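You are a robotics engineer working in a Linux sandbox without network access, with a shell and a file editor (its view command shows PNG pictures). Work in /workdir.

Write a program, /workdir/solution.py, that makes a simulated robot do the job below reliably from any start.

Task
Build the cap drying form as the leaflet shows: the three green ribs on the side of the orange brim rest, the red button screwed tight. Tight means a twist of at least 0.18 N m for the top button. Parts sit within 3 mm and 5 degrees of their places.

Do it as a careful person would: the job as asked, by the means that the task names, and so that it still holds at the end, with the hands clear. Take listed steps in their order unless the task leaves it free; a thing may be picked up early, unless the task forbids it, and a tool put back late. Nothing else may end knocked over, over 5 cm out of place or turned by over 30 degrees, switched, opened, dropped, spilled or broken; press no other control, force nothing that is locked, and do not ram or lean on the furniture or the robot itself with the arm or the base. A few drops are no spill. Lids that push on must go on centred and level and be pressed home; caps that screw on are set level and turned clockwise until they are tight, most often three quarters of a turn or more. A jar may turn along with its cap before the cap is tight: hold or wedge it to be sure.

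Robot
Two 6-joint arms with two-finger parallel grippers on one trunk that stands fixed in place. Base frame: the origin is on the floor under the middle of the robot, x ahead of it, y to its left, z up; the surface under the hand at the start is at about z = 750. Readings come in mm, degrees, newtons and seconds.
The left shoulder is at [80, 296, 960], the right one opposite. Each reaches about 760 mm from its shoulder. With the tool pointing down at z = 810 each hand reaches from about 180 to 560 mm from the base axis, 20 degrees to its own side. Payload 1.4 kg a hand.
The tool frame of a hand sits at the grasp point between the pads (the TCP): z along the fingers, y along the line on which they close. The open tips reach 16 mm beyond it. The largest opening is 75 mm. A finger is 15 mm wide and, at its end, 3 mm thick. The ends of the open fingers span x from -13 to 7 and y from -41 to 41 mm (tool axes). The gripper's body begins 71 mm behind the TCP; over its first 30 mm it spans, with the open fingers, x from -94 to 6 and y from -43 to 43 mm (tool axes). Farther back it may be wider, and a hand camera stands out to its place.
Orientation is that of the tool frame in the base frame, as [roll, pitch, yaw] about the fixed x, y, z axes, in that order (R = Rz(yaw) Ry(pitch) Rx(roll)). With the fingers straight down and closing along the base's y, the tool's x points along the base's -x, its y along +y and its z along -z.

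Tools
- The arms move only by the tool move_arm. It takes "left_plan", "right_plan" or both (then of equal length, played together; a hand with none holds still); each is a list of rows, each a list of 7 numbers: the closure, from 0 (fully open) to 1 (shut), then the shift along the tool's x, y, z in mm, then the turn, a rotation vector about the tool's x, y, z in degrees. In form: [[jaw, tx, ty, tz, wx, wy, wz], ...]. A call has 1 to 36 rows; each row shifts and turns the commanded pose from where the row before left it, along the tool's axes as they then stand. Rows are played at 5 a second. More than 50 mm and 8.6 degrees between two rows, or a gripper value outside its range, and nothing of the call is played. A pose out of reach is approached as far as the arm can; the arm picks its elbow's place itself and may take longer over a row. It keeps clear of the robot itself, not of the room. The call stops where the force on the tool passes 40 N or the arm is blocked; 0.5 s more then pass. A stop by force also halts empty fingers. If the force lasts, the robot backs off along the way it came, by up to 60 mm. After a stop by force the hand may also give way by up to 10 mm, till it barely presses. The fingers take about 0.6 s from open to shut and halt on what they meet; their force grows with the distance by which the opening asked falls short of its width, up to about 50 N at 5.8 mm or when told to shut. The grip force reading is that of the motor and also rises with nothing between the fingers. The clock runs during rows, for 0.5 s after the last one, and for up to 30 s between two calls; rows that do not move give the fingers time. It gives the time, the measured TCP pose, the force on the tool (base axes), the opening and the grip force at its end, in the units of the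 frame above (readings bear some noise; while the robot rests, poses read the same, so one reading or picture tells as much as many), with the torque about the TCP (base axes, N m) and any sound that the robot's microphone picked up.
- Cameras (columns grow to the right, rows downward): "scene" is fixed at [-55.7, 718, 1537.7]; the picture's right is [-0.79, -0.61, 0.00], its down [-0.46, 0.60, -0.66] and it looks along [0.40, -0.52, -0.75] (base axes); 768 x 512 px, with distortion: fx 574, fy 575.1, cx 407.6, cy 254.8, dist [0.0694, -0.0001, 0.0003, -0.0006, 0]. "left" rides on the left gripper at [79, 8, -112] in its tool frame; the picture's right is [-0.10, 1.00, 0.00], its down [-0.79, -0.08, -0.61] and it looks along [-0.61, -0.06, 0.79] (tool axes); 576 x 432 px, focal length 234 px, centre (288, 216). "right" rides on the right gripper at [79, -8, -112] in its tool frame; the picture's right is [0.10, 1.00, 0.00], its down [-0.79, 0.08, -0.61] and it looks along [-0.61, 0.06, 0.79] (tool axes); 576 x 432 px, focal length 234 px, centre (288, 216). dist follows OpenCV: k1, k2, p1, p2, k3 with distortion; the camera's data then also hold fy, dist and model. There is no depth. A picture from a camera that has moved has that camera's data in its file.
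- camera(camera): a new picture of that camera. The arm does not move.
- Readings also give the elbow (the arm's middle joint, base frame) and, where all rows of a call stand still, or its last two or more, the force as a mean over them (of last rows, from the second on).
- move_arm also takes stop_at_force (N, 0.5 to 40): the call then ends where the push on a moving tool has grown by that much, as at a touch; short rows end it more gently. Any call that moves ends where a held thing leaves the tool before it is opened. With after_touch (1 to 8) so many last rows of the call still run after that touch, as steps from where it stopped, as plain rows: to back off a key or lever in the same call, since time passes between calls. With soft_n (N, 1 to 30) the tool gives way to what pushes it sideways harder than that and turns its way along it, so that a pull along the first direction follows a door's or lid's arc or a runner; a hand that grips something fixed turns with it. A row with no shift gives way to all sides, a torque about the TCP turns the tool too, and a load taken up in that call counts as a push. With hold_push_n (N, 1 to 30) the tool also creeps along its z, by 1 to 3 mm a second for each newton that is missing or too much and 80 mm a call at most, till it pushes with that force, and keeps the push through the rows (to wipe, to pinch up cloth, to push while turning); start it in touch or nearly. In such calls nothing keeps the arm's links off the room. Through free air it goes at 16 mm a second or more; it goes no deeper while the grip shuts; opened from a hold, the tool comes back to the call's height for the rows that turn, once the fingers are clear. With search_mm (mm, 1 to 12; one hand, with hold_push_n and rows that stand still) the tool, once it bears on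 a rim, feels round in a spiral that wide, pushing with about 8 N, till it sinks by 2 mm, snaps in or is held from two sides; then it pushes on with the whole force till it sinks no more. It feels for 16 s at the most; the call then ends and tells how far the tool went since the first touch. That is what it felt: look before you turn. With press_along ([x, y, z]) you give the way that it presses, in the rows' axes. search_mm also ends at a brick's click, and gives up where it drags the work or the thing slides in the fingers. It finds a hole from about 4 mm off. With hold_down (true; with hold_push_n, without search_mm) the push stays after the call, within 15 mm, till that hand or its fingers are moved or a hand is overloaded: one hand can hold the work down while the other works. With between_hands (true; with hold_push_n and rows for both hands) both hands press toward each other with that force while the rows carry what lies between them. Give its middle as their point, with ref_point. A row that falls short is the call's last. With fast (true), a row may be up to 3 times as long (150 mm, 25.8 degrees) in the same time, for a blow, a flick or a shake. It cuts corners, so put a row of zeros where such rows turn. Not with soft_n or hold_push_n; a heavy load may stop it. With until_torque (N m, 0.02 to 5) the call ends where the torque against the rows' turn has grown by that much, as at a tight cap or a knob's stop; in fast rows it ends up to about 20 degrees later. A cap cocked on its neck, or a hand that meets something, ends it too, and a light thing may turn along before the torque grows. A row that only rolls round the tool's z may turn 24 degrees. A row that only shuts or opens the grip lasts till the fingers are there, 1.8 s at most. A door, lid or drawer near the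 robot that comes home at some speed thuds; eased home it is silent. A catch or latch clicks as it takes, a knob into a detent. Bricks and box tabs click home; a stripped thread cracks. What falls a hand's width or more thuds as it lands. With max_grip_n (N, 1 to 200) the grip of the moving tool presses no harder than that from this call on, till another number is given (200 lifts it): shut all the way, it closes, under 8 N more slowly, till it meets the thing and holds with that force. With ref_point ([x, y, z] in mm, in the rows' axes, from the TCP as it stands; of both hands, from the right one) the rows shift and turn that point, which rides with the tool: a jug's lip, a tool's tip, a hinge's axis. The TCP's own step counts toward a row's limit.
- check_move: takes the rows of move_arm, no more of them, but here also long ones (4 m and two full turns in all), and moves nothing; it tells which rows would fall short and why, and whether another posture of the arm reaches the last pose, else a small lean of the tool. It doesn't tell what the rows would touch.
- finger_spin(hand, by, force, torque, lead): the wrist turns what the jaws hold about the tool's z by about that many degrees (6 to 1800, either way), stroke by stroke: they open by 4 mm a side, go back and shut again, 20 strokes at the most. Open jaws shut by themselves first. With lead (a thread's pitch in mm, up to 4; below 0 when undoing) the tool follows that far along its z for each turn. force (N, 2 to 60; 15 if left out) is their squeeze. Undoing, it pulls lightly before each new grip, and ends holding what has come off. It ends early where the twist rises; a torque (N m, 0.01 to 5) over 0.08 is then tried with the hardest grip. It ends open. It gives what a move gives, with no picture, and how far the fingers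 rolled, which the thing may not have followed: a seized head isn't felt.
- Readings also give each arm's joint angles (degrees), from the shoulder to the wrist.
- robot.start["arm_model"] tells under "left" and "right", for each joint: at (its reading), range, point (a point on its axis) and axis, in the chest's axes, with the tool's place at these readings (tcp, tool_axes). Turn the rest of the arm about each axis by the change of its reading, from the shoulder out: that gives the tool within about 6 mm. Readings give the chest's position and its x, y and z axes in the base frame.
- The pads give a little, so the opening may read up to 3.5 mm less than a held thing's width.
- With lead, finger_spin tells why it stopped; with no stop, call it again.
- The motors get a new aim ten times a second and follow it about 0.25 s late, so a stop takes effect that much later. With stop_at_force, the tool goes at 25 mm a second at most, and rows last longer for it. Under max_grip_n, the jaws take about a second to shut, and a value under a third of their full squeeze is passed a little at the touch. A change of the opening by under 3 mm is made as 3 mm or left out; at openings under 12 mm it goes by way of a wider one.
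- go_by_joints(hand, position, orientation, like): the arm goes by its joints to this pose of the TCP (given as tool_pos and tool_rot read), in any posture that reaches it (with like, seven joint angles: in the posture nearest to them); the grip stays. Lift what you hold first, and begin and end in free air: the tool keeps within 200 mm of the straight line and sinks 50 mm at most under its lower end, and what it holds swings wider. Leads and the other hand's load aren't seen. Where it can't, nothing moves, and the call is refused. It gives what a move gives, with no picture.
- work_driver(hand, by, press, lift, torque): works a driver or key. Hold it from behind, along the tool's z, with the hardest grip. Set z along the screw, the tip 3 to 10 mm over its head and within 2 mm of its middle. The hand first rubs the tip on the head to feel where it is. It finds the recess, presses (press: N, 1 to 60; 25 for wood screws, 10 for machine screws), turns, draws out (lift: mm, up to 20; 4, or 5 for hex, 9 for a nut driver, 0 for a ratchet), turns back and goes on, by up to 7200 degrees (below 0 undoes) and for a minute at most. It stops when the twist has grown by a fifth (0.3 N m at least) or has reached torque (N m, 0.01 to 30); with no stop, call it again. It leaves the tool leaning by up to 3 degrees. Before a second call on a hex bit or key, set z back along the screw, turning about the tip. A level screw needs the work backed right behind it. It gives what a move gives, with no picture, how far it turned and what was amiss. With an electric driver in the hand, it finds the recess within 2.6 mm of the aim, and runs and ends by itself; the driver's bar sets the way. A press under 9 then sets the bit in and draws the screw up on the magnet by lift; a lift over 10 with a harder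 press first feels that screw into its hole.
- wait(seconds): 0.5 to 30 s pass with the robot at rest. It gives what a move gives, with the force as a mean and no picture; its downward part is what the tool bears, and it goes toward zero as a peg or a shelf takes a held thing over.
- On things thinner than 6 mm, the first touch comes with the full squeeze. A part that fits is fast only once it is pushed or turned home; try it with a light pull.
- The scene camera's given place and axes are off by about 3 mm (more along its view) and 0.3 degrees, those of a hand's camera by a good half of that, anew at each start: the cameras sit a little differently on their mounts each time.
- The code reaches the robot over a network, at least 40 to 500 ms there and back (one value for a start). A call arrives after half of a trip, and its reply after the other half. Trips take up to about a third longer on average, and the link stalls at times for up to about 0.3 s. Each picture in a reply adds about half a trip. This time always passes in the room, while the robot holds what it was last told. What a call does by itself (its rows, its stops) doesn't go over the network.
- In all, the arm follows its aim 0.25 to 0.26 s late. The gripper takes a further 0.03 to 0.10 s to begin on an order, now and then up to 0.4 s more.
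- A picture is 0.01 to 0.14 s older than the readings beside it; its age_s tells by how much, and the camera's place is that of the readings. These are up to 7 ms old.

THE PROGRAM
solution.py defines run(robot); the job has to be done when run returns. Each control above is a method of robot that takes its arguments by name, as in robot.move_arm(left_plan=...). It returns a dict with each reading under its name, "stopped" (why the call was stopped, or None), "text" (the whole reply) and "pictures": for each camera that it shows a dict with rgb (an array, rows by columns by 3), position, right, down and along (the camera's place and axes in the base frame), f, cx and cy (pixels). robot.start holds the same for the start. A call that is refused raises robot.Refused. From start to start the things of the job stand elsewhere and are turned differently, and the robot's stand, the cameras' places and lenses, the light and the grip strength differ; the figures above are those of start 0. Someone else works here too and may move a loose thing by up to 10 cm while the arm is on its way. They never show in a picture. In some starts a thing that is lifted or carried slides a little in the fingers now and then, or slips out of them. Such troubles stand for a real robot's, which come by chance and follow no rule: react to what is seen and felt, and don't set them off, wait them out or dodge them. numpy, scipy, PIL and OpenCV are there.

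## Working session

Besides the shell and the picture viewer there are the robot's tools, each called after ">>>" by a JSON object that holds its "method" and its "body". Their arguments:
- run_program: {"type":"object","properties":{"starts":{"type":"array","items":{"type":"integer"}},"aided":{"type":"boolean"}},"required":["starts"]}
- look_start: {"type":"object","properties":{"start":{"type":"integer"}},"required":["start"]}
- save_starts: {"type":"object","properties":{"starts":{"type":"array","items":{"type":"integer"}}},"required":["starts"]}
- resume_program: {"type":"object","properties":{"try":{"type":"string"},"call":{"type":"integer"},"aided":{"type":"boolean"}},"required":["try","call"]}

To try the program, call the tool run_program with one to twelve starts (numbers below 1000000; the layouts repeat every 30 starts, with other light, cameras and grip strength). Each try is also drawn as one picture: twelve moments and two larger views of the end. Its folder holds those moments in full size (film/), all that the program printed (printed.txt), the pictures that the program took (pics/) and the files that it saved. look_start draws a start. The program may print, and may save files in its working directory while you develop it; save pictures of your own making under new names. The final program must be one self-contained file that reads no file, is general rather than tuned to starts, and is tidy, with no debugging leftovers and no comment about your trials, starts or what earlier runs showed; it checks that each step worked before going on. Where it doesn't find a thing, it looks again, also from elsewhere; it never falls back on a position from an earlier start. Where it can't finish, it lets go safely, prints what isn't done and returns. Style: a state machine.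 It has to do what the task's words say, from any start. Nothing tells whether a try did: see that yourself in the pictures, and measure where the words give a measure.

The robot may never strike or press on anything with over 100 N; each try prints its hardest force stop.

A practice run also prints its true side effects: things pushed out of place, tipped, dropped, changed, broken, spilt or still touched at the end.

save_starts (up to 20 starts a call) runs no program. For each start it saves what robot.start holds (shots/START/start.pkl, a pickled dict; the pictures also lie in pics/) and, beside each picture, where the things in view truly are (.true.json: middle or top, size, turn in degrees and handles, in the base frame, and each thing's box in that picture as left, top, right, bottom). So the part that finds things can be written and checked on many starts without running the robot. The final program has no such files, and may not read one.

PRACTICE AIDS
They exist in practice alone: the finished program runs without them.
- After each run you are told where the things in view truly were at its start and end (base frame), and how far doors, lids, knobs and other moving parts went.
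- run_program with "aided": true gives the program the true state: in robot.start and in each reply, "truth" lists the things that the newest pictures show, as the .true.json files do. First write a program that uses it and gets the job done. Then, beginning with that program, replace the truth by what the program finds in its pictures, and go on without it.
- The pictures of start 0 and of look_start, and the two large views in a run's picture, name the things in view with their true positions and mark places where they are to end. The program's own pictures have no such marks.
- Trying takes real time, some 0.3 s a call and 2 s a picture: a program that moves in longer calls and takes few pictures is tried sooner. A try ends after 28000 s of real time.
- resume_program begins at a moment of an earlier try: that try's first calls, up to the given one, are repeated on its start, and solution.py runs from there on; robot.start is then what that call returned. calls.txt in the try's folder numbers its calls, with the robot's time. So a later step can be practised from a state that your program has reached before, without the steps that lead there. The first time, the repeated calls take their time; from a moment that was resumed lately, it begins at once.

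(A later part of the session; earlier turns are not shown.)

```bash
cd /workdir; cat src/70_job.py
```

```text
# ---------------------------------------------------------------- the job

THINGS = ['board', 'plate', 'brim', 'foot', 'sleeve', 'disc', 'collar', 'button'] + RIBS
STEPS = ['sleeve', 'brim', 'collar', 'plate', 'green', 'yellow', 'disc', 'button']
STATIONS = [(380, -70), (520, -20), (450, 200), (430, 420), (260, 360), (560, 320), (560, 100), (560, -200), (340, -200),
            (330, 110), (240, 500), (240, 220), (380, 560), (660, 0), (230, 0)]
OVERLOOKS = [((66, 56, 76, 46), (0, 25, -25)), ((76, 86, 96), (0, 25, -25, 60, -60))]  # camera's dips and turns
RACK_SHIFTS = [tr(0, 45 * k, 0) for k in (0, 1, -1)]
SEARCH_RADII = [0, 0, 0.7, 1.2, 1.2, 2, 2, 3]
THREAD_PITCH, LIGHT_GRIP, HARDEST_GRIP = 1.25, 12, 200
TIGHT_PEAK, TIGHT_MEAN = 0.35, 0.28  # N m: the twist asked for, plus what joint friction adds to one reading or to many
MAX_TROUBLES, MAX_MOVES, MAX_DRAGS, MAX_STROKES, MAX_VIEWS = 8, 20, 6, 30, 9
FREE = 99.0


class Lost(Trouble):
    """A thing is not where it was believed to be."""

    def __init__(self, name):
        super().__init__(f'the {name} is not where it was')
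        self.name = name


def opening(name):
    """The point of a part that meets its place first."""
    return np.array([TAB_MIDDLE, 0, -TAB_LENGTH] if is_rib(name) else [0., 0, 0])


class Job:
    """The state machine. Each state is a method that returns the next one."""

    def __init__(self, robot):
        self.robot, self.world = robot, World(robot.start)
        self.eyes = Eyes(robot, self.world)
        self.arms = {hand: Arm(robot, self.world, hand) for hand in SIDE}
        self.lenses = {hand: Picture(hand, robot.start['pictures'][hand]) for hand in SIDE}
        self.move, self.placed, self.inspected, self.drags, self.strokes = None, {}, False, 0, 0
        self.troubles, self.failed, self.moves = collections.Counter(), collections.Counter(), collections.Counter()
        self.trouble = None
        # Things to be found: where to look first, which are in doubt, where lost ones were last and which seats
        # they may be in, and what rides on them.
        self.clues, self.doubted, self.strayed, self.seats = [], set(), {}, {}
        self.riders = {'board': [(name, 'board', holder) for name, holder in zip(RIBS, HOLDERS)]}

    def run(self, state):
        while state:
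            try:
                state = state()
            except Trouble as trouble:
                self.trouble = str(trouble)
                if isinstance(trouble, Lost):
                    self.doubted.add(trouble.name)
                    self.clues.append(self.middle(trouble.name))
                if self.move:
                    self.failed[grip_key(*self.move[1:4])] += 1
                self.troubles[len(self.placed)] += 1
                state = self.recover if self.troubles[len(self.placed)] <= MAX_TROUBLES else self.give_up

    # ------------------------------------------------------------ finding the things

    def begin(self):
        for arm in self.arms.values():
            arm.send([arm.joints - [0, 12, 0, 0, 0, 0]])
            arm.anchor()
        for arm in self.arms.values():
            arm.park()
        return self.survey

    def middle(self, name):
        return apply(self.world.pose(name), self.world.shape[name].points.mean(0))

    def held(self):
        return next((name for name, parent in self.world.parent.items() if parent in SIDE), None)

    def look(self, hand, *names):
        """Takes a picture with a hand's camera. Returns the fits of the named things."""
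        return self.eyes.update(self.eyes.picture(hand), names)

    def sight(self, hand, name):
        """Looks at a thing that should be before the hand. Returns the picture, or None if the thing is hidden."""
        picture = self.eyes.picture(hand)
        fit = self.eyes.update(picture, ['plate'] * (self.world.parent[name] == 'plate') + [name])[-1]
        if fit and not good(fit):
            raise Lost(name)
        return fit and picture

    def overlook(self, point, hands=None, distances=(360, 410, 460, 510, 300)):
        """A picture of a place on the table from above, or None if no hand gets there."""
        busy = self.world.parent.get(self.held())
        for hand in hands or sorted(SIDE, key=lambda hand: SIDE[hand] * (120 - point[1]) + 300 * (hand == busy)):
            room = Room(self.world, hand, ignore=[OTHER[hand]])
            for q in itertools.chain(*(viewpoints(room, np.r_[point[:2], BOARD_Z], distances, depressions, turns_, (20,))
                                       for depressions, turns_ in OVERLOOKS)):
                self.arms[OTHER[hand]].park()
                self.arms[hand].travel(q)
                return self.eyes.picture(hand)
        return None

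    def observe(self, hand, point, names, doubt):
        """Brings a free hand's camera to where it tells most about these things."""
        for q in best_viewpoints(self.world, self.lenses[hand], point, names, doubt)[:4]:
            if Room(self.world, hand).path(self.arms[hand].joints, q):
                return self.arms[hand].travel(q)

    def lose(self, name):
        """Forgets where a thing is, but not what rides on it."""
        world = self.world
        riders = [part for part in THINGS if part in world.parent and part != name
                  and name in (world.parent[part], world.holder(part))]
        if riders:
            self.riders[name] = [(part, world.parent[part], inv(world.pose(name)) @ world.pose(part)) for part in riders]
        if world.parent[name] in SIDE and self.move and self.move.parent:
            self.seats[name] = self.move.parent, self.move.seat
        elif world.parent[name] in world.parent:
            self.seats[name] = world.parent[name], world.base[name]
        self.clues.append(self.middle(name))
        self.strayed[name] = self.middle(name)
        self.placed.pop(name, None)
        world.forget(name)

    def missing(self, names=THINGS[:-len(RIBS)]):
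        riding = [part for riders in self.riders.values() for part, _, _ in riders]
        return [name for name in names if name not in self.world.parent and name not in riding]

    def check_things(self, picture):
        """Follows the loose and the doubted things in a picture, and forgets those that are gone."""
        world = self.world
        for name in sorted(THINGS, key=lambda name: world.parent.get(name) is not None):
            if name in world.parent and (world.parent[name] is None or name in self.doubted - {self.held()}):
                if name == 'board' and name in self.riders:
                    self.eyes.reconsider(picture, name, RACK_SHIFTS, sideways(name, 2, 0.5))
                elif world.parent[name] is None:
                    world.loosen(name, sideways(name, 1.5, 0.5))
                fit, = self.eyes.update(picture, [name])
                if good(fit):
                    self.doubted.discard(name)
                    if name in SQUARE_PARTS and 'brim' not in self.placed or name == 'plate' and name not in self.placed:
                        self.eyes.tell_turn(picture, name)
                elif fit or name in self.doubted:
                    self.doubted.discard(name)
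                    self.lose(name)

    def find_seated(self, picture, name):
        """Looks for a lost part in the seat that it had or was on its way to. Returns whether it is there."""
        world, (parent, seat) = self.world, self.seats.get(name, (None, None))
        if parent in world.parent:
            world.put(name, world.pose(parent) @ seat, [2, 2, 3, 3, 3, 3], parent)
            fit = world.fit(picture, name)
            if merit(fit) > 0.6 and self.eyes.mostly_seen(picture, name, fit):
                world.accept(fit)
                return True
            world.forget(name)
        return False

    def find(self, picture, name):
        shape = Shape().include(shape_of(name), np.eye(4))
        for part, _, T in self.riders.get(name, []):
            shape.include(shape_of(part), T)
        poses, spread = resting_poses(name, name in self.strayed)
        if len(shape.solids) > len(shape_of(name).solids) and name == 'foot':
            poses = [poses[0] @ rz(angle) for angle in range(0, 360, 8)]
        if self.eyes.search(picture, name, poses, spread, shape) and (name in ('board', 'foot', 'plate') or name in self.strayed):
            self.clues.append(self.middle(name))

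    def survey(self):
        """Looks round until everything is found."""
        world, stations = self.world, itertools.cycle(STATIONS)
        for count in range(2 * len(STATIONS)):
            if not self.clues and not self.missing():
                break
            if count == 8:
                self.strayed.update(dict.fromkeys(self.missing()))
            if self.clues and not (self.missing() and count < 4 and not (self.strayed or self.doubted)):
                place = self.clues.pop()
            else:
                place = next(stations)
            picture = self.overlook(place)
            if picture:
                self.check_things(picture)
                for name in self.missing(THINGS):
                    if not self.find_seated(picture, name) and not is_rib(name):
                        self.find(picture, name)
        if self.missing():
            raise Trouble('not found: ' + ', '.join(self.missing()))
        for name, riders in self.riders.items():
            world.shape[name] = shape_of(name)
            for part, parent, T in riders:
                world.put(part, world.pose(name) @ T, [0.6, 0.3, 0.2, 0.5, 0.3, 0.5], parent)
        self.riders, self.doubted = {}, set()
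        return self.seek_rib if self.missing(RIBS) else self.plan

    def fresh_look(self, points, views):
        """A picture of these points from a side that the views don't cover, or None if no hand gets there."""
        for hand, q in fresh_viewpoints(self.world, self.lenses, points, views)[:5]:
            with contextlib.suppress(Trouble):
                self.arms[OTHER[hand]].park()
                self.arms[hand].travel(q)
                return self.eyes.picture(hand)
        return None

    def seek_rib(self):
        """Looks where a rib was lost, from one side after another, until a pose of it fits all that was seen."""
        world, name, views, T = self.world, self.missing(RIBS)[0], [], None
        place = self.strayed[name]
        for count in range(MAX_VIEWS):
            around = at_height(grid(90 + 12 * count, 20) + place[:2], BOARD_Z + 15)
            picture = self.fresh_look(around if T is None or count % 3 == 1 else apply(T, body_of(name)), views)
            if not picture:
                break
            self.check_things(picture)
            if self.missing() or self.find_seated(picture, name):
                return self.survey
            views.insert(0, View(world, picture, name))
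            fit, T, spread = max((fit_views(views[:5], name, guess) for guess in silhouette_poses(views[:5], name, place)),
                                 key=lambda entry: entry[0], default=(0, None, None))
            if fit > SURE_VIEWS and len(views) > 2:
                seats = [('board', seat) for seat in HOLDERS] + [('plate', seat) for seat in SLOTS]
                world.put(name, T, spread + 1, next((parent for parent, seat in seats if np.abs(
                    to_vec(inv(world.pose(parent) @ seat) @ T)).max() < 8), None))
                return self.survey
        raise Trouble(f'not found: {name}')

    # ------------------------------------------------------------ deciding what to do next

    def rib_slots(self, colour):
        """The slots that ribs of a colour belong in: the green ones face the brim rest."""
        ahead = yaw(self.world.pose('brim')) - yaw(self.world.pose('plate'))
        return [k for k in range(8) if (abs(wrap(45 * k - ahead)) < 67) == (colour == 'green')]

    def to_do(self, step):
        """The parts of a step of the leaflet that are not yet in their places."""
        if not is_rib(step):
            return [] if step in self.placed else [step]
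        slots = self.rib_slots(step) if {'brim', 'plate'} <= set(self.placed) & set(self.world.parent) else []
        return [name for name in RIBS if kind(name) == step and self.placed.get(name) not in slots]

    def plan_rib(self, colour):
        """The next move of a rib. One that is on its way comes first; if it is in its slot, it is only pressed home."""
        world = self.world
        ribs = [name for name in self.to_do(colour) if not has_fallen(world, name)]
        if not ribs:
            return None
        slots = {k: None for k in range(8) if k not in self.placed.values()}
        targets = [k for k in self.rib_slots(colour) if k in slots]
        begun = [name for name in ribs if world.parent[name] in (*SIDE, 'plate') and name not in self.placed][:1]
        planner = RibPlanner(world, (begun or ribs)[0], self.failed, begun)
        if not begun:
            slots.update({k: name for name, k in self.placed.items() if kind(name) == colour and name not in ribs})
        elif not self.held():
            own = [k for k in slots if np.abs(to_vec(inv(world.pose('plate') @ SLOTS[k]) @ world.pose(begun[0]))).max() < 8]
            move = own and planner.next_move(begun, own, dict.fromkeys(own))
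            if move:
                return move._replace(way_in=None)
        return planner.next_move(begun or ribs, targets, slots) or self.held() and planner.next_move(begun, list(slots), slots)

    def plan_part(self, step):
        """How a part gets onto the post, if need be by way of a free spot; or further down, if it is on the post."""
        world, name = self.world, self.held() or step
        if has_fallen(world, name):
            return None
        falls = gentle_falls(world, name) if self.moves[name] < 2 and not self.held() else []
        for thorough in (False, True):
            ways = grips(world, name, self.failed, thorough)
            for fall in falls + [math.inf] if ways else []:
                move = name == step and plan_stacking(world, name, ways, fall)
                if world.parent[name] == 'foot':
                    move = move and move._replace(way_in=None)
                else:
                    move = move or plan_parking(world, name, ways, fall)
                if move:
                    return move
        return self.held() and plan_parking(world, name, ways)

    def onward(self, name):
        slots = [k for k in range(8) if k not in self.placed.values()]
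        return onward_grips(self.world, name, {k: MOVE_COST * (k not in self.rib_slots(kind(name))) for k in slots})

    def options(self, step):
        """Moves, each with the state that begins it, in the order in which they are preferred.
        A fallen rib that can't be taken yet has to wait until the ribs round it are gone."""
        world, held = self.world, self.held()
        if held:
            grip, = grips(world, held, self.failed)
            if not by_edges(held, grip.grasp):
< truncated lines 286-478 >
...ove.hand].slide(self.target(tr(0, 0, height)))
            self.watch(cameras)
            if np.abs(self.offset() - [0, 0, height, 0, 0, 0]).max() < 1:
                break

    def watch(self, cameras):
        """Looks at the held part and its place."""
        move = self.move
        self.world.loosen(move.name, [0.2, 0, 0.2, 0, 0.3, 0], self.arms[move.hand].pose)
        fits = [self.look(camera, move.parent, move.name)[0] for camera in cameras]
        if any(fits) and not any(map(good, fits)):
            raise Lost(self.world.holder(move.parent))

    def align(self):
        world, move = self.world, self.move
        cameras = [move.hand]
        self.watch(cameras)
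        if self.misfit(world) > 0.55:
            cameras.append(OTHER[move.hand])
            point = (world.pose(move.parent) @ move.seat @ tr(opening(move.name) + [0, 0, self.gate()]))[:3, 3]
            self.observe(cameras[1], point, [move.name, move.parent], self.misfit)
            self.watch(cameras[::-1])
        if move.seat[2, 3] < SHOULDER and not is_rib(move.name):
            self.hover(STUD_TOP + 6 - move.seat[2, 3], cameras, 1)
        self.hover(self.gate() + 4, cameras, 3)
        return self.insert

    def press(self, shift, radius=0.0):
        """Aims the held part at this shift from its seat, and then round a circle about that."""
        arm, twist = self.arms[self.move.hand], radius * (self.move.name in ('brim', 'plate'))
        round_ = [tr(shift + radius * unit(angle)) @ rz(twist * unit(1.5 * angle)[1]) for angle in range(0, 720, 45)]
        arm.guide(arm.line(self.target(tr(shift)), 4)
                  + arm.readings([self.target(T) for T in (round_ if radius else []) + [tr(shift)]]), trust=0)

    def insert(self):
        """Feels the part into its place, leading its aim sideways against what the soft joints let it miss."""
        name, gate, lead, radii = self.move.name, self.gate(), np.zeros(2), list(SEARCH_RADII)
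        while self.offset()[2] > max(gate - 7, 1.5):
            before = self.offset()[2]
            self.press(np.r_[lead, min(before, gate) - (3 if name == 'button' else 5)], radii[0] * (name != 'button'))
            offset = self.offset()
            lead -= 0.7 * offset[:2]
            if name == 'button' and (np.hypot(*offset[:2]) < 1 or len(radii) < 5):
                break
            if offset[2] > min(before, gate + 0.5) - 2 or name == 'button':
                if not radii[1:]:
                    raise Trouble(f'the {name} does not go on')
                radii.pop(0)
                self.press(np.r_[lead, offset[2] + 1])
        return self.start_thread if name == 'button' else self.lower

    def lower(self):
        move, stalls = self.move, 0
        while stalls < 3:
            before = self.offset()[2]
            self.press(np.r_[0, 0, max(before - 40, move.lift or -3)], 0.7 * stalls)
            if self.offset()[2] < move.lift + (4 if move.lift else 0.8):
                break
            stalls += self.offset()[2] > before - 1
        if self.offset()[2] > move.lift + 8:
            raise Trouble(f'the {move.name} sticks on its way down')
        return self.release

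    def release(self):
        world, move = self.world, self.move
        arm = self.arms[move.hand]
        self.arms[OTHER[move.hand]].park()
        arm.relax()
        arm.jaws(GRIP_WIDTH[kind(move.name)] + (10 if is_rib(move.name) else 16))
        seat = world.pose(move.parent) @ move.seat
        if move.parent == 'board':
            world.put(move.name, seat, [4, 4, 1, 0.3, 0.3, 3])
            self.eyes.votes.pop(move.name, None)
        else:
            world.put(move.name, seat, [0.7, 0.7, 2, 1.5, 1.5, 1], move.parent)
        self.withdraw(arm)
        return self.plan if move.parent == 'board' else self.verify

    def verify(self):
        """Checks that the part sits in its place, from elsewhere if it isn't well seen from here."""
        world, move = self.world, self.move
        name, hand = move.name, move.hand

        def doubt(belief):
            return math.sqrt(belief.doubt(name, move.parent, belief.pose(name))[2, 2])

        if not good(self.look(hand, move.parent, name)[1]) or doubt(world) > 0.9:
            self.observe(hand, self.middle(name), [move.parent, name], doubt)
            picture = self.eyes.picture(hand)
            if not good(self.eyes.update(picture, [move.parent, name])[1]):
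                self.eyes.reconsider(picture, name, [tr(0, 0, up) for up in np.arange(0, move.lift + 20, 6)], [0, 0, 3, 1, 1, 0])
                if not good(*self.eyes.update(picture, [name])):
                    raise Lost(name)
        offset = self.offset()
        if not -4 < offset[2] < 2 or np.hypot(offset[3], offset[4]) > 4:
            raise Trouble(f'the {name} is not fully down')
        seat = world.pose(move.parent) @ move.seat
        world.confine(name, move.parent, seat, seat, [0.4, 0.3, 0.5, 0.5, 0.5, 1])
        self.placed[name], self.inspected = move.slot, False
        return self.plan

    def inspect(self):
        """Looks the form over with both hands' cameras. A rib that has got out of its place is to be set anew."""
        world, seen = self.world, set()
        parts = [name for name in self.placed if name in RIBS + ['disc', 'button']]
        for name in parts:
            world.loosen(name, [0.7, 0.7, 1.5, 2.5, 1.5, 0])
        for hand in SIDE:
            picture = self.overlook(self.middle('plate'), [hand], (400, 350, 450, 500))
            if picture:
                fits = self.eyes.update(picture, ['plate', *parts])[1:]
                seen.update(name for name, fit in zip(parts, fits) if good(fit) or fit is None)
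        self.inspected = True
        for name in set(parts) & set(RIBS):
            seat = world.pose('plate') @ SLOTS[self.placed[name]]
            off, doubt = to_vec(inv(seat) @ world.pose(name)), 1.5 * np.sqrt(np.diag(world.doubt(name, 'plate', seat)))
            if off[2] > 2 + doubt[2] or (np.abs(off) > 3.5 + doubt)[3:5].any():
                del self.placed[name]
        if seen and set(parts) - seen:
            self.doubted.update(set(parts) - seen)
            self.clues.append(self.middle('plate'))
            return self.survey
        return self.plan

    # ------------------------------------------------------------ a part that has fallen over

    def approach(self):
        """Brings the open hand before a part that doesn't stand. Returns by how much that seems to have moved."""
        world, move = self.world, self.move
        arm, planned = self.arms[move.hand], self.grasp_pose()
        arm.jaws(grip_width(move.name, move.grasp) + SPARE_OPENING)
        arm.travel_to(self.grasp_pose(APPROACH))
        world.loosen(move.name, np.ones(6), planned)
        self.sight(move.hand, move.name)
        return np.abs(to_vec(inv(planned) @ self.grasp_pose())).max()

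    def seize(self):
        """Takes a part that doesn't stand. If its ends are alike, the one nearer to the hand becomes its top."""
        world, move = self.world, self.move
        self.take(APPROACH / 2)
        T = self.arms[move.hand].pose
        world.confine(move.name, move.hand, T @ inv(move.grasp), T, [FREE, 0.7, FREE, 1.5, FREE, 1.5])
        if move.name in END_FOR_END and move.grasp[2, :3] @ [0.5, 0, 1] > 0:
            world.rebase(move.name, move.hand, END_FOR_END[move.name])

    def rescue(self):
        arm = self.arms[self.move.hand]
        self.arms[OTHER[arm.hand]].park()
        if self.approach() > 5:
            return self.plan
        self.seize()
        self.withdraw(arm)
        return self.check_hold

    def check_hold(self):
        world, name, arm = self.world, self.move.name, self.arms[self.move.hand]
        world.loosen(name, [1, 0.3, 1, 1, 4, 1], arm.pose)
        self.look(arm.hand, name)
        if self.slipped(name):
            raise Trouble(f'the {name} has slipped')
        return self.plan

    def offer(self):
        """Holds a part out to the other hand."""
        world, move = self.world, self.move
        giver = self.arms[OTHER[move.hand]]
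        self.arms[move.hand].park()
        giver.travel_to(move.seat @ inv(world.pose(move.name)) @ giver.pose)
        world.loosen(move.name, [0.7, 0, 0.7, 0, 3, 0], giver.pose)
        self.look(giver.hand, move.name)
        return self.take_over

    def take_over(self):
        giver = self.arms[OTHER[self.move.hand]]
        self.approach()
        self.seize()
        giver.jaws(self.world.width[giver.hand] + SPARE_OPENING)
        self.withdraw(giver)
        return self.check_hold

    # ------------------------------------------------------------ the button

    def swing(self, T, step):
        """Poses from T on round the post, as far as the hand gets, following the thread when turning clockwise."""
        foot, room, poses = self.world.pose('foot'), empty_room(self.world, self.move.hand, 42, ['disc', 'button']), [T]
        for angle in step * np.arange(1, 175 // abs(step) + 1):
            pose = foot @ tr(0, 0, THREAD_PITCH * min(angle, 0) / 360) @ rz(angle) @ inv(foot) @ T
            if strain(room, tr(0, 0, 4) @ pose) == math.inf:
                break
            poses.append(pose)
        return poses

    def start_thread(self):
        """Turns the button onto the stud, and makes sure by a light pull that the thread has caught."""
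        world, move = self.world, self.move
        arm = self.arms[move.hand]
        self.arms[OTHER[move.hand]].park()
        path = arm.readings(self.swing(self.target(tr(0, 0, self.offset()[2])), -3))
        arm.guide([q + arm.lead(q, [0, 0, -2]) for q in path], trust=0)
        T = arm.pose
        arm.slide(tr(0, 0, 8) @ T, trust=0)
        if arm.pose[2, 3] > T[2, 3] + 4:
            raise Trouble('the button has not caught the thread')
        arm.slide(T, trust=0)
        return self.regrip

    def regrip(self):
        """Lets go of the button, turns the hand back and takes it again."""
        world, move = self.world, self.move
        arm = self.arms[move.hand]
        self.strokes += 1
        if self.strokes > MAX_STROKES:
            raise Trouble('the button does not get tight')
        arm.relax()
        self.leave_button()
        arm.guide(arm.readings(self.swing(arm.pose, 5)[::-2][::-1]), shaking=False)
        self.look(move.hand, *RIBS, 'disc')
        self.sight(move.hand, 'button')
        seat = world.pose('foot') @ tr(0, 0, SEAT_HEIGHT['button'] + self.offset()[2])
        arm.slide(seat @ rz(heading((inv(seat) @ arm.pose)[:3, 1]) - heading(move.grasp[:3, 1])) @ move.grasp)
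        near = self.offset()[2] < 1.8 or self.strokes > 0.7 * MAX_STROKES
        self.close_on('button', max_grip_n=HARDEST_GRIP if near else LIGHT_GRIP)
        return self.tighten if near else self.screw

    def leave_button(self):
        """Opens the jaws, leaving the button on the thread."""
        world = self.world
        self.arms[self.move.hand].jaws(42)
        world.rebase('button', 'foot')
        world.loosen('button', [1, 1, 1, 1, 1, 0])
        foot = world.pose('foot')
        upright = foot @ tr(0, 0, SEAT_HEIGHT['button'] + self.offset()[2]) @ rz(yaw(world.pose('button')) - yaw(foot))
        world.confine('button', 'foot', upright, upright, [0.3, 0.3, FREE, 0.5, 0.5, FREE])

    def screw(self):
        """One clockwise stroke with a light grip, which slips if the button gets down."""
        arm = self.arms[self.move.hand]
        arm.jaws(0, max_grip_n=LIGHT_GRIP)
        arm.follow([q + arm.bias for q in arm.readings(self.swing(arm.pose, -5))])
        return self.regrip

    def tighten(self):
        """One clockwise stroke with the hardest grip, step by step, that ends where the button resists enough."""
        arm, twists = self.arms[self.move.hand], []
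        for q in arm.readings(self.swing(arm.pose, -3)):
            arm.follow([q + arm.bias])
            twists.append(arm.twist)
            if sum(twist > TIGHT_PEAK for twist in twists) >= 2 or sum(twists[-8:]) / 8 > TIGHT_MEAN:
                return self.leave_form
        return self.regrip

    def leave_form(self):
        arm = self.arms[self.move.hand]
        arm.relax()
        self.leave_button()
        back, on = self.swing(arm.pose, 5), self.swing(arm.pose, -5)
        arm.guide(arm.readings(max(back, on, key=len)[:abs(len(back) - len(on)) // 2 + 1]))
        self.withdraw(arm)
        self.look(arm.hand, *RIBS, 'disc', 'button')
        if self.offset()[2] > 3:
            raise Trouble('the button is stuck above its seat')
        self.placed['button'], self.inspected = None, False
        return self.plan

    # ------------------------------------------------------------ trouble, and the end

    def clear(self, arm):
        """Opens an empty hand and takes it away from what is near."""
        with contextlib.suppress(Trouble):
            if arm.opening == 0:
                arm.jaws(self.world.width[arm.hand] + 20)
            if Room(self.world, arm.hand).gap(arm.joints) < 12:
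                self.withdraw(arm)

    def recover(self):
        """Gets the hands clear, and has a new look at things."""
        world, move, name = self.world, self.move, self.held()
        if name:
            arm = self.arms[world.parent[name]]
            with contextlib.suppress(Trouble):
                if self.slipped(name):
                    self.lose(name)
                elif name == 'button' and self.strokes:
                    self.leave_button()
                elif move and move.parent in world.parent and np.hypot(*self.offset()[:2]) < 15:
                    arm.slide(self.target(tr(0, 0, max(self.offset()[2], self.gate() + 4))), trust=0)
                    arm.slide(self.target(tr(0, 0, self.gate() + 18) if move.way_in is None else move.way_in), trust=0.3)
        for arm in self.arms.values():
            if arm.hand not in world.parent.values():
                self.clear(arm)
        if not self.clues and 'foot' in world.parent:
            self.clues.append(self.middle('foot'))
        return self.survey

    def finish(self):
        for arm in self.arms.values():
            arm.park()
        print('The form is built.')

    def give_up(self):
        """Sets down what is held, gets the hands clear and tells what is not done."""
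        name = self.held()
        if name and not (name == 'button' and self.strokes):
            T = resting_place(self.world, self.world.parent[name])
            with contextlib.suppress(Trouble):
                if T is not None:
                    self.arms[self.world.parent[name]].travel_to(T)
        if name:
            self.world.rebase(name, None)
        for arm in self.arms.values():
            self.clear(arm)
            with contextlib.suppress(Trouble):
                arm.park()
        print(f'Stopped: {self.trouble}. Not done:', ', '.join(step for step in STEPS if self.to_do(step)))


def run(robot):
    job = Job(robot)
    job.run(job.begin)
```

```bash
cd /workdir; sed -n 280,482p src/70_job.py
```

```text
        """Moves, each with the state that begins it, in the order in which they are preferred.
        A fallen rib that can't be taken yet has to wait until the ribs round it are gone."""
        world, held = self.world, self.held()
        if held:
            grip, = grips(world, held, self.failed)
            if not by_edges(held, grip.grasp):
                yield self.plan_rib(kind(held)) if is_rib(held) else self.plan_part(step), self.carry
            yield plan_handover(world, held, grip, self.onward(held), self.failed), self.offer
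            return
        fallen = [name for name in self.to_do(step) if has_fallen(world, name)]
        for name in fallen:
            yield plan_rescue(world, name, self.onward(name), self.failed), self.rescue
        yield self.plan_rib(step) if is_rib(step) else self.plan_part(step), self.pick
        if fallen and step == 'green':
            yield from self.options('yellow')

    def plan(self):
        world = self.world
        step = next((step for step in STEPS if self.to_do(step)), None)
        if step in ('disc', None) and not self.inspected and not self.held():
            return self.inspect
        if step is None:
            return self.finish
        astray = np.linalg.norm(world.pose('foot')[:3, 3] - work_spot(world))
        if not self.held() and self.drags < MAX_DRAGS and astray > (30 if self.drags else 0) and plan_drag(world):
            return self.take_post
        for self.move, state in self.options(step):
            if self.move and self.moves[self.move.name] < MAX_MOVES:
                self.moves[self.move.name] += 1
                return state
        name = min(self.to_do(step), key=lambda name: world.parent[name] == 'board')
        self.clues.append(self.middle(name))
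        self.doubted.add(name)
        raise Trouble(f'no way to bring the {step} part to its place')

    # ------------------------------------------------------------ drawing the foot within good reach

    def take_post(self):
        world = self.world
        self.drags += 1
        self.move = plan_drag(world)
        hand = self.move.hand
        arm = self.arms[hand]
        self.arms[OTHER[hand]].park()
        arm.jaws(55)
        for back in (70, 50):
            arm.travel_to(world.pose('foot') @ self.move.grasp @ tr(0, 0, -back))
            picture = self.sight(hand, 'foot')
            if picture and 'brim' not in self.placed:
                self.eyes.tell_turn(picture, 'foot')
            self.move = plan_drag(world, [hand], square=True)
            if not self.move:
                raise Trouble('the post is out of reach')
        arm.travel_to(world.pose('foot') @ self.move.grasp @ tr(0, 0, -45))
        for back in (22, 0):
            self.sight(hand, 'foot')
            arm.slide(world.pose('foot') @ self.move.grasp @ tr(0, 0, -back))
        if not 9 < arm.jaws(0, max_grip_n=HARDEST_GRIP) < 18:
            raise Lost('foot')
        return self.drag

    def drag(self):
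        world, move = self.world, self.move
        arm = self.arms[move.hand]
        level = arm.pose[2, 3]
        for _ in range(6):
            end = move.seat @ move.grasp
            end[2, 3] = arm.pose[2, 3]
            way = (end - arm.pose)[:3, 3]
            if np.linalg.norm(way) < 15 and abs(to_vec(end @ inv(arm.pose))[5]) < 6 or end[2, 3] > level + 20:
                break
            path = [arm.joints] * 3 + arm.line(blend(arm.pose, end, min(1, 60 / np.linalg.norm(way))), 6, arm.pose)
            force = FOOT_DRAG * normalised(way) + [0, 0, FOOT_PULL]
            arm.follow([q + arm.bias + share * arm.lead(q, force) for share, q in itertools.zip_longest(
                [0, 0.5] + [1] * len(path) + [0.7, 0.3, 0], path, fillvalue=path[-1])])
        arm.relax()
        held = arm.pose @ inv(move.grasp)
        T = tr(*apply(held, [0, 0, move.grasp[2, 3]])[:2], TABLE_Z) @ rz(heading(held[:3, 1]) - 90)
        world.put('foot', T, [15, 15, 0.3, 0.1, 0.1, 5])
        world.confine('foot', move.hand, T, T @ tr(0, 0, move.grasp[2, 3]) @ rz(yaw(move.grasp)), [12, 1.5, FREE, FREE, FREE, 1])
        self.eyes.votes.pop('foot', None)
        arm.jaws(45)
        self.look(move.hand, 'foot')
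        self.withdraw(arm, 55)
        self.sight(move.hand, 'foot')
        return self.plan

    # ------------------------------------------------------------ bringing a part to its place

    def grasp_pose(self, before=0.0):
        """The tool pose of the grasp, or so far before it: above a part that stands, otherwise along the fingers."""
        T = self.world.pose(self.move.name) @ self.move.grasp
        return tr(0, 0, before) @ T if self.move.parent else T @ tr(0, 0, -before)

    def target(self, offset):
        """The tool pose that brings the held part to this offset from its seat."""
        world, move = self.world, self.move
        return world.pose(move.parent) @ move.seat @ offset @ inv(world.pose(move.name)) @ world.pose(move.hand)

    def offset(self):
        """How the part's opening lies off its place: shift (mm) and turn (degrees)."""
        world, move = self.world, self.move
        at = tr(opening(move.name))
        return to_vec(inv(world.pose(move.parent) @ move.seat @ at) @ world.pose(move.name) @ at)

    def misfit(self, world):
        """The doubt, in millimetres, about where the part's opening is relative to its place."""
        name = self.move.name
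        cover = world.doubt(name, self.move.parent, world.pose(name) @ tr(opening(name)))
        weights = [0.5 if is_rib(name) else 1, 1, 0.3, 0.3, 0.3, 0.2 if PERIOD.get(kind(name), 360) else 0]
        return math.sqrt(np.diag(cover) @ np.square(weights))

    def gate(self):
        """How far over its seat the held part is when it begins to go in."""
        move = self.move
        if is_rib(move.name):
            return TAB_LENGTH
        return (STUD_TOP if move.name in ('disc', 'button') else SHOULDER) - move.seat[2, 3]

    def close_on(self, name, **options):
        """Shuts the jaws on a part; it moves with the hand from then on."""
        world, move = self.world, self.move
        arm = self.arms[move.hand]
        if abs(arm.jaws(0, **options) + 1 - grip_width(name, move.grasp)) > 3.5:
            raise Lost(name)
        world.rebase(name, move.hand)
        self.placed.pop(name, None)

    def slipped(self, name):
        grip, = grips(self.world, name, self.failed)
        return abs(self.world.width[grip.hand] + 1 - grip_width(name, grip.grasp)) > 4

    def withdraw(self, arm, distance=45):
        """Takes a hand away from what is near it, the way that leaves it most room."""
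        room, T = Room(self.world, arm.hand), arm.pose
        ways = [normalised(np.array([0, 0, up]) - back * T[:3, 2]) for up, back in ((1, 0), (1, 1), (0, 1), (-0.4, 1))]

        paths = [list(itertools.takewhile(lambda q: joint_margin(q) > 2, (
            self.world.reading_for(arm.hand, tr(way * length) @ T) for length in np.linspace(0, distance, 7)))) for way in ways]
        arm.guide(max(paths, key=lambda path: sum(room.gap(q, 20) for q in path[1:])) or [arm.joints])

    def take(self, halfway):
        """Brings the open hand the rest of the way to its grasp, guided by its camera, and shuts it on the part."""
        arm, name = self.arms[self.move.hand], self.move.name
        arm.slide(self.grasp_pose(halfway))
        self.sight(arm.hand, name)
        for _ in range(2):
            arm.slide(self.grasp_pose(), trust=0.3)
            self.look(arm.hand, name)
            if np.abs(to_vec(inv(arm.pose) @ self.grasp_pose())).max() < 1.2:
                break
        if np.linalg.norm((arm.pose - self.grasp_pose())[:3, 3]) > 7:
            raise Trouble(f'the hand does not get down to the {name}')
        self.close_on(name, max_grip_n=HARDEST_GRIP)
        self.world.loosen(name, [0.4, 2, 0.4, 3, 1, 3], arm.pose)

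    def pick(self):
        world, move = self.world, self.move
        arm, name = self.arms[move.hand], move.name
        self.arms[OTHER[move.hand]].park()
        arm.jaws(wide_open(name))
        arm.travel_to(self.grasp_pose(rise(name)))
        world.loosen(name, sideways(name, 1.5, 1))
        picture = self.sight(move.hand, name)
        if not picture:
            picture = self.overlook(self.middle(name), [move.hand], (230, 280, 340, 400))
            if not (picture and good(*self.eyes.update(picture, [name]))):
                raise Lost(name)
            arm.travel_to(self.grasp_pose(rise(name)))
        if name == 'plate' and self.eyes.tell_turn(picture, name):
            return self.plan
        self.take(rise(name) / 2)
        world.confine(name, move.hand, arm.pose @ inv(move.grasp), arm.pose, [FREE, 0.15, FREE, 0.3, FREE, 0.3])
        if move.way_in is None:
            return self.screw if name == 'button' else self.lower
        arm.slide(tr(0, 0, 32) @ arm.pose)
        return self.carry

    def carry(self):
        world, move = self.world, self.move
        arm = self.arms[move.hand]
        self.strokes = 0
        self.arms[OTHER[move.hand]].park()
        self.look(move.hand, move.name)
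        arm.travel_to(self.target(move.way_in))
        if self.slipped(move.name):
            raise Trouble(f'the {move.name} has slipped')
        world.loosen(move.name, [0.7, 0, 0.7, 0, 1.5, 0], arm.pose)
        if move.parent == 'board':
            self.look(move.hand, move.name, 'board')
            return self.lower
        world.loosen(move.parent, [0.2, 0.2, 0, 0.2, 0.2, 0.5] if is_rib(move.name) else sideways('foot', 0.3, 0.2))
        return self.align

    def hover(self, height, cameras, rounds):
        """Holds the part this far over its seat, as exactly as these cameras tell."""
        move = self.move
        for _ in range(rounds):
            self.arms[move.hand].slide(self.target(tr(0, 0, height)))
            self.watch(cameras)
            if np.abs(self.offset() - [0, 0, height, 0, 0, 0]).max() < 1:
                break
```

```bash
cd /workdir; cat src/50_room.py src/60_arms.py
```

```text
# ---------------------------------------------------------------- free room and paths

# Room that belongs to the leaflet, the cap box and the cleaning things, in the rib board's frame.
KEEP_OUT = [Solid(np.vstack([box(-620, 0, 190, 500, 0, 1), box(-620, 0, 270, 500, 329, 330)])),
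            Solid(box(-1000, -650, -40, 500, 0, 110)), Solid(box(125, 700, 40, 500, 0, 40)),
            Solid(box(290, 700, 40, 500, 0, 80)), Solid(box(100, 700, 330, 600, 0, 300))]
UNKNOWN = Solid(box(230, 900, -600, 900, TABLE_Z, TABLE_Z + STUD_TOP))
TRAVEL_GAP = 28


@functools.lru_cache(maxsize=None)
def cloud_of(solid, step):
    return solid.cloud(step)


class Room:
    """What one arm, with what it carries, has to keep clear of."""

    def __init__(self, world, hand, ignore=(), width=None, load=None):
        self.world, self.hand = world, hand
        bodies = [(T, solid) for name, T, solid, _ in world.occluders()
                  if name not in ignore and world.holder(name) != hand]
        if 'board' in world.parent:
            bodies += [(world.pose('board'), solid) for solid in KEEP_OUT]
        if 'board' not in world.parent or 'foot' not in world.parent:
            bodies.append((np.eye(4), UNKNOWN))
        self.floor = TABLE_Z
        self.planes, self.low, self.high = [], np.zeros((0, 3)), np.zeros((0, 3))
        self.add(bodies)
        self.links = [(k, cloud_of(solid, 30 if k == 1 else 9)) for k, solid in LINKS]
        if load is None:
            load = [(name, inv(world.pose(hand)) @ world.pose(name)) for name in world.parent
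                    if world.parent[name] == hand and name not in ignore]
        self.equip(world.width[hand] if width is None else width, load)

    def add(self, bodies):
        for T, solid in bodies:
            corners = apply(T, solid.corners)
            self.planes.append(solid.planes @ inv(T))
            self.low, self.high = np.vstack([self.low, corners.min(0)]), np.vstack([self.high, corners.max(0)])

    def keep_above(self, height):
        """Leaves out all that lies lower than this."""
        keep = self.high[:, 2] > height + 4
        self.planes, self.low, self.high = list(itertools.compress(self.planes, keep)), self.low[keep], self.high[keep]

    def equip(self, width, load=()):
        """Sets the opening of the jaws, and the things in them as (name, pose in the tool's frame)."""
        parts = hand_solids(self.hand, width) + [(T, solid) for name, T in load for solid in shape_of(name).solids]
        self.cloud = np.vstack([apply(T, cloud_of(solid, 10)) for T, solid in parts])

    def points_gap(self, points, enough=60):
        gap = min(enough, points[:, 2].min() - self.floor)
        apart = np.maximum(self.low - points.max(0), points.min(0) - self.high).max(1)
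        for k in np.argsort(apart):
            if apart[k] >= gap:
                break
            reach = max(gap, 0)
            near = points[((points > self.low[k] - reach) & (points < self.high[k] + reach)).all(1)]
            if len(near):
                gap = min(gap, (near @ self.planes[k][:, :3].T + self.planes[k][:, 3]).max(1).min())
        return gap

    def tool_gap(self, T, enough=60):
        points = apply(T, self.cloud)
        off = points - arm_base(self.hand)
        own_base = np.maximum(np.hypot(off[:, 0], off[:, 1]) - BASE_RADIUS, off[:, 2] - BASE_HEIGHT).min()
        return self.points_gap(points, min(enough, own_base))

    def gap(self, q, enough=60):
        """The least distance from everything at these joint readings."""
        if joint_margin(q) < 0:
            return -99.0
        frames = self.world.true_chain(self.hand, q)
        gap = self.tool_gap(self.world.true_tool(self.hand, q), enough)
        for k, cloud in self.links:
            gap = self.points_gap(apply(frames[k], cloud), gap)
        return gap

    def between(self, a, b):
        """Joint readings on the way from a to b, close enough together for checking."""
        n = int(np.abs((b - a) * [1, 1, 1, 0.6, 0.5, 0.4]).max() / 1.5) + 1
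        return [a + (b - a) * k / n for k in range(1, n + 1)]

    def path(self, start, goal):
        """Joint readings, closely spaced, that lead from start to goal well clear of everything; or None."""
        ends = [(fk(self.hand, q), self.gap(q)) for q in (start, goal)]

        def clear(q):
            T = fk(self.hand, q)
            need = min([wanted] + [min(gap - 2, wanted / 2) + slope * np.linalg.norm(T[:3, 3] - E[:3, 3])
                                   for E, gap in ends])
            return self.gap(q, need) >= need

        random = np.random.default_rng(0)
        for wanted, slope, count in ((TRAVEL_GAP, 0.2, 0), (20, 0.12, 60), (13, 0.05, 160)):
            nodes = [start, goal] + [q for q in self.waypoints(ends, count, random) if clear(q)]
            cost = np.linalg.norm((np.array(nodes)[:, None] - nodes) * [1, 1, 1, 0.6, 0.5, 0.4], axis=2) + 3
            checked = set()
            for _ in range(150):
                before = dijkstra(cost, indices=1, return_predecessors=True)[1]
                if before[0] < 0:
                    break
                route = [0]
                while route[-1] != 1:
                    route.append(before[route[-1]])
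                legs = list(zip(route, route[1:]))
                for i, j in (leg for leg in legs if leg not in checked):
                    steps = self.between(nodes[i], nodes[j])
                    if not all(clear(q) for q in steps[::4] + steps):
                        cost[i, j] = cost[j, i] = 0
                        break
                    checked.add((i, j))
                else:
                    return [q for i, j in legs for q in self.between(nodes[i], nodes[j])]
        return None

    def waypoints(self, ends, count, random):
        poses = []
        for T, _ in ends:
            for rise in (35, 80, 140, 200):
                poses += [tr(0, 0, rise) @ T @ ry(-tilt) for tilt in (0, 15, 30)]
            poses += [tr(0, 0, 0.5 * back) @ T @ tr(0, 0, -back) for back in (30, 70)]
            poses += [tr(50 * unit(angle) + [0, 0, 15]) @ T for angle in range(0, 360, 90)]
        for turn_ in range(-20, 71, 15):
            azimuth = -SIDE[self.hand] * turn_
            poses += [tool(arm_base(self.hand) + reach * unit(azimuth) + [0, 0, rise], azimuth, 35)
                      for reach in (300, 420) for rise in (60, 150)]
        for _ in range(count):
            poses.append(ends[random.integers(2)][0] @ from_vec(random.normal(0, [70, 70, 70, 20, 20, 30])))
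        return [q for q in (ik(self.hand, T) for T in poses) if joint_margin(q) > 2]


# ---------------------------------------------------------------- moving the arms

STIFFNESS = np.array([80., 80, 80, 10, 10, 10])  # of the joints, N m a radian
PLAY = np.array([0.33, 0.6, 0.45, 0.55, 0.48, 0.36])  # how far friction holds a joint off its aim, degrees
TREMOR, DYING_TREMOR = 1.5, [1.5, 1.5, 1.5, 1.3, 1.1, 0.9, 0.7, 0.5, 0]
SIGNS = np.array(list(itertools.product((1, -1), repeat=6)))
MAX_OPENING = 75.0
PARKED = {hand: ik(hand, tool([250, 430 * side, 1050], 30 * side, 30)) for hand, side in SIDE.items()}


class Trouble(Exception):
    """A step didn't work."""


class Arm:
    """One arm. Keeps track of its aim, and of how far weight holds each joint off that aim."""

    def __init__(self, robot, world, hand):
        self.robot, self.world, self.hand, self.reply = robot, world, hand, robot.start
        self.opening, self.bias = MAX_OPENING, np.zeros(6)
        self.resync()

    @property
    def joints(self):
        return self.world.joints[self.hand]

    @property
    def pose(self):
        return self.world.pose(self.hand)

    @property
    def twist(self):
        """The torque with which the hand is read to turn something clockwise about the vertical."""
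        return self.reply[self.hand + '_torque'][2]

    def resync(self):
        self.aim, self.commanded = self.joints, fk(self.hand, self.joints)

    def take_in(self, reply):
        self.reply = reply
        self.world.follow(reply, self.hand)

    def anchor(self):
        """Makes the present pose the arm's aim. For free air only."""
        T = fk(self.hand, self.joints)
        try:
            reply = self.robot.go_by_joints(hand=self.hand, position=T[:3, 3].tolist(), orientation=Rotation.from_matrix(
                T[:3, :3]).as_euler('xyz', degrees=True).tolist())
        except self.robot.Refused:
            return
        self.resync()
        self.take_in(reply)

    def send(self, aims, **options):
        """Plays joint aims as rows. Returns why they were cut short, or None."""
        steps = [self.aim]
        for aim in aims:
            last = steps[-1]
            step = to_vec(inv(fk(self.hand, last)) @ fk(self.hand, aim))
            n = int(max(np.linalg.norm(step[:3]) / 46, np.linalg.norm(step[3:]) / 8)) + 1
            steps += [last + (aim - last) * k / n for k in range(1, n + 1)]
        for first in range(1, len(steps), 36):
            rows, commanded = [], self.commanded
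            for aim in steps[first:first + 36]:
                step = to_vec(inv(commanded) @ fk(self.hand, aim))
                step = np.r_[step[:3].round(1), step[3:].round(2)]  # as finely as the robot takes them
                rows.append([1 - self.opening / MAX_OPENING] + step.tolist())
                commanded = commanded @ from_vec(step)
            try:
                reply = self.robot.move_arm(**{self.hand + '_plan': rows}, **options)
            except self.robot.Refused as refusal:
                raise Trouble(f'a move was refused: {refusal}')
            self.aim, self.commanded = aim, commanded
            self.take_in(reply)
            if reply['stopped'] or 'out of reach' in reply['text']:
                self.resync()
                return reply['stopped'] or 'out of reach'
        return None

    def follow(self, aims):
        stop = self.send(aims)
        if stop:
            raise Trouble(f'the {self.hand} arm was stopped: {stop}')

    def guide(self, path, trust=0.7, shaking=True):
        """Follows these readings. A tremor, on the way or only at its end, keeps the joints from sticking.
        By the share trust, what they miss in the end is put down to weight."""
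        shifts = jacobian(self.hand, chain(self.hand, path[-1]))[:3] @ (SIGNS * PLAY).T
        tremor = PLAY * SIGNS[np.linalg.norm(shifts, axis=0).argmin()]
        sizes = [TREMOR * shaking] * len(path) + DYING_TREMOR
        self.follow([q + self.bias + size * (-1) ** k * tremor
                     for k, (size, q) in enumerate(itertools.zip_longest(sizes, path, fillvalue=path[-1]))])
        self.bias = np.clip(self.bias + trust * (self.aim - self.joints - self.bias), -4, 4)

    def relax(self):
        """Stops pressing on what the hand touches."""
        self.guide([self.joints], trust=0)

    def lead(self, q, force):
        """How far the joints' aims have to be ahead of the readings q for the tool to exert this force."""
        return np.degrees(np.degrees(jacobian(self.hand, chain(self.hand, q))[:3].T) @ force / 1000 / STIFFNESS)

    def readings(self, poses):
        """The joint readings for these true poses of the tool."""
        path = [self.world.reading_for(self.hand, T) for T in poses]
        if min(map(joint_margin, path)) < 1:
            raise Trouble(f'a pose is beyond the reach of the {self.hand} arm')
        return path

    def line(self, goal, step, start=None):
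        """Readings along the straight way to this true pose of the tool, from where it is aimed."""
        start = self.world.true_tool(self.hand, self.aim - self.bias) if start is None else start
        move = to_vec(inv(start) @ goal)
        n = int(max(np.linalg.norm(move[:3]), 3 * np.linalg.norm(move[3:])) / step) + 1
        return self.readings([blend(start, goal, k / n) for k in range(1, n + 1)])

    def slide(self, goal, step=5.0, trust=0.7):
        self.guide(self.line(goal, step), trust)

    def travel(self, goal):
        """Goes to these joint readings through free room, the more slowly the nearer it is to anything."""
        room = Room(self.world, self.hand)
        legs = [room.path(self.joints, goal)]
        if not all(legs):
            legs = [room.path(self.joints, PARKED[self.hand]), room.path(PARKED[self.hand], goal)]
        if not all(legs):
            raise Trouble(f'no free way for the {self.hand} arm')
        path, rows, last = sum(legs, []), [], fk(self.hand, self.joints)
        for q, ahead in zip(path, path[1:]):
            step, pace = to_vec(inv(last) @ fk(self.hand, ahead)), np.clip(room.gap(q) / 60, 0.25, 1)
            if max(np.linalg.norm(step[:3]) / 38, np.linalg.norm(step[3:]) / 7) > pace:
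                last = fk(self.hand, q)
                rows.append(q)
        self.guide(rows + [goal], 0.9, shaking=False)

    def travel_to(self, T):
        self.travel(self.readings([T])[0])

    def park(self):
        if np.abs(self.joints - PARKED[self.hand]).max() > 4:
            self.travel(PARKED[self.hand])

    def jaws(self, opening, **options):
        """Opens or shuts the jaws where the arm stands. Returns the opening then read."""
        self.opening = float(np.clip(opening, 0, MAX_OPENING))
        self.send([self.aim] * 2, **options)
        return self.world.width[self.hand]
```

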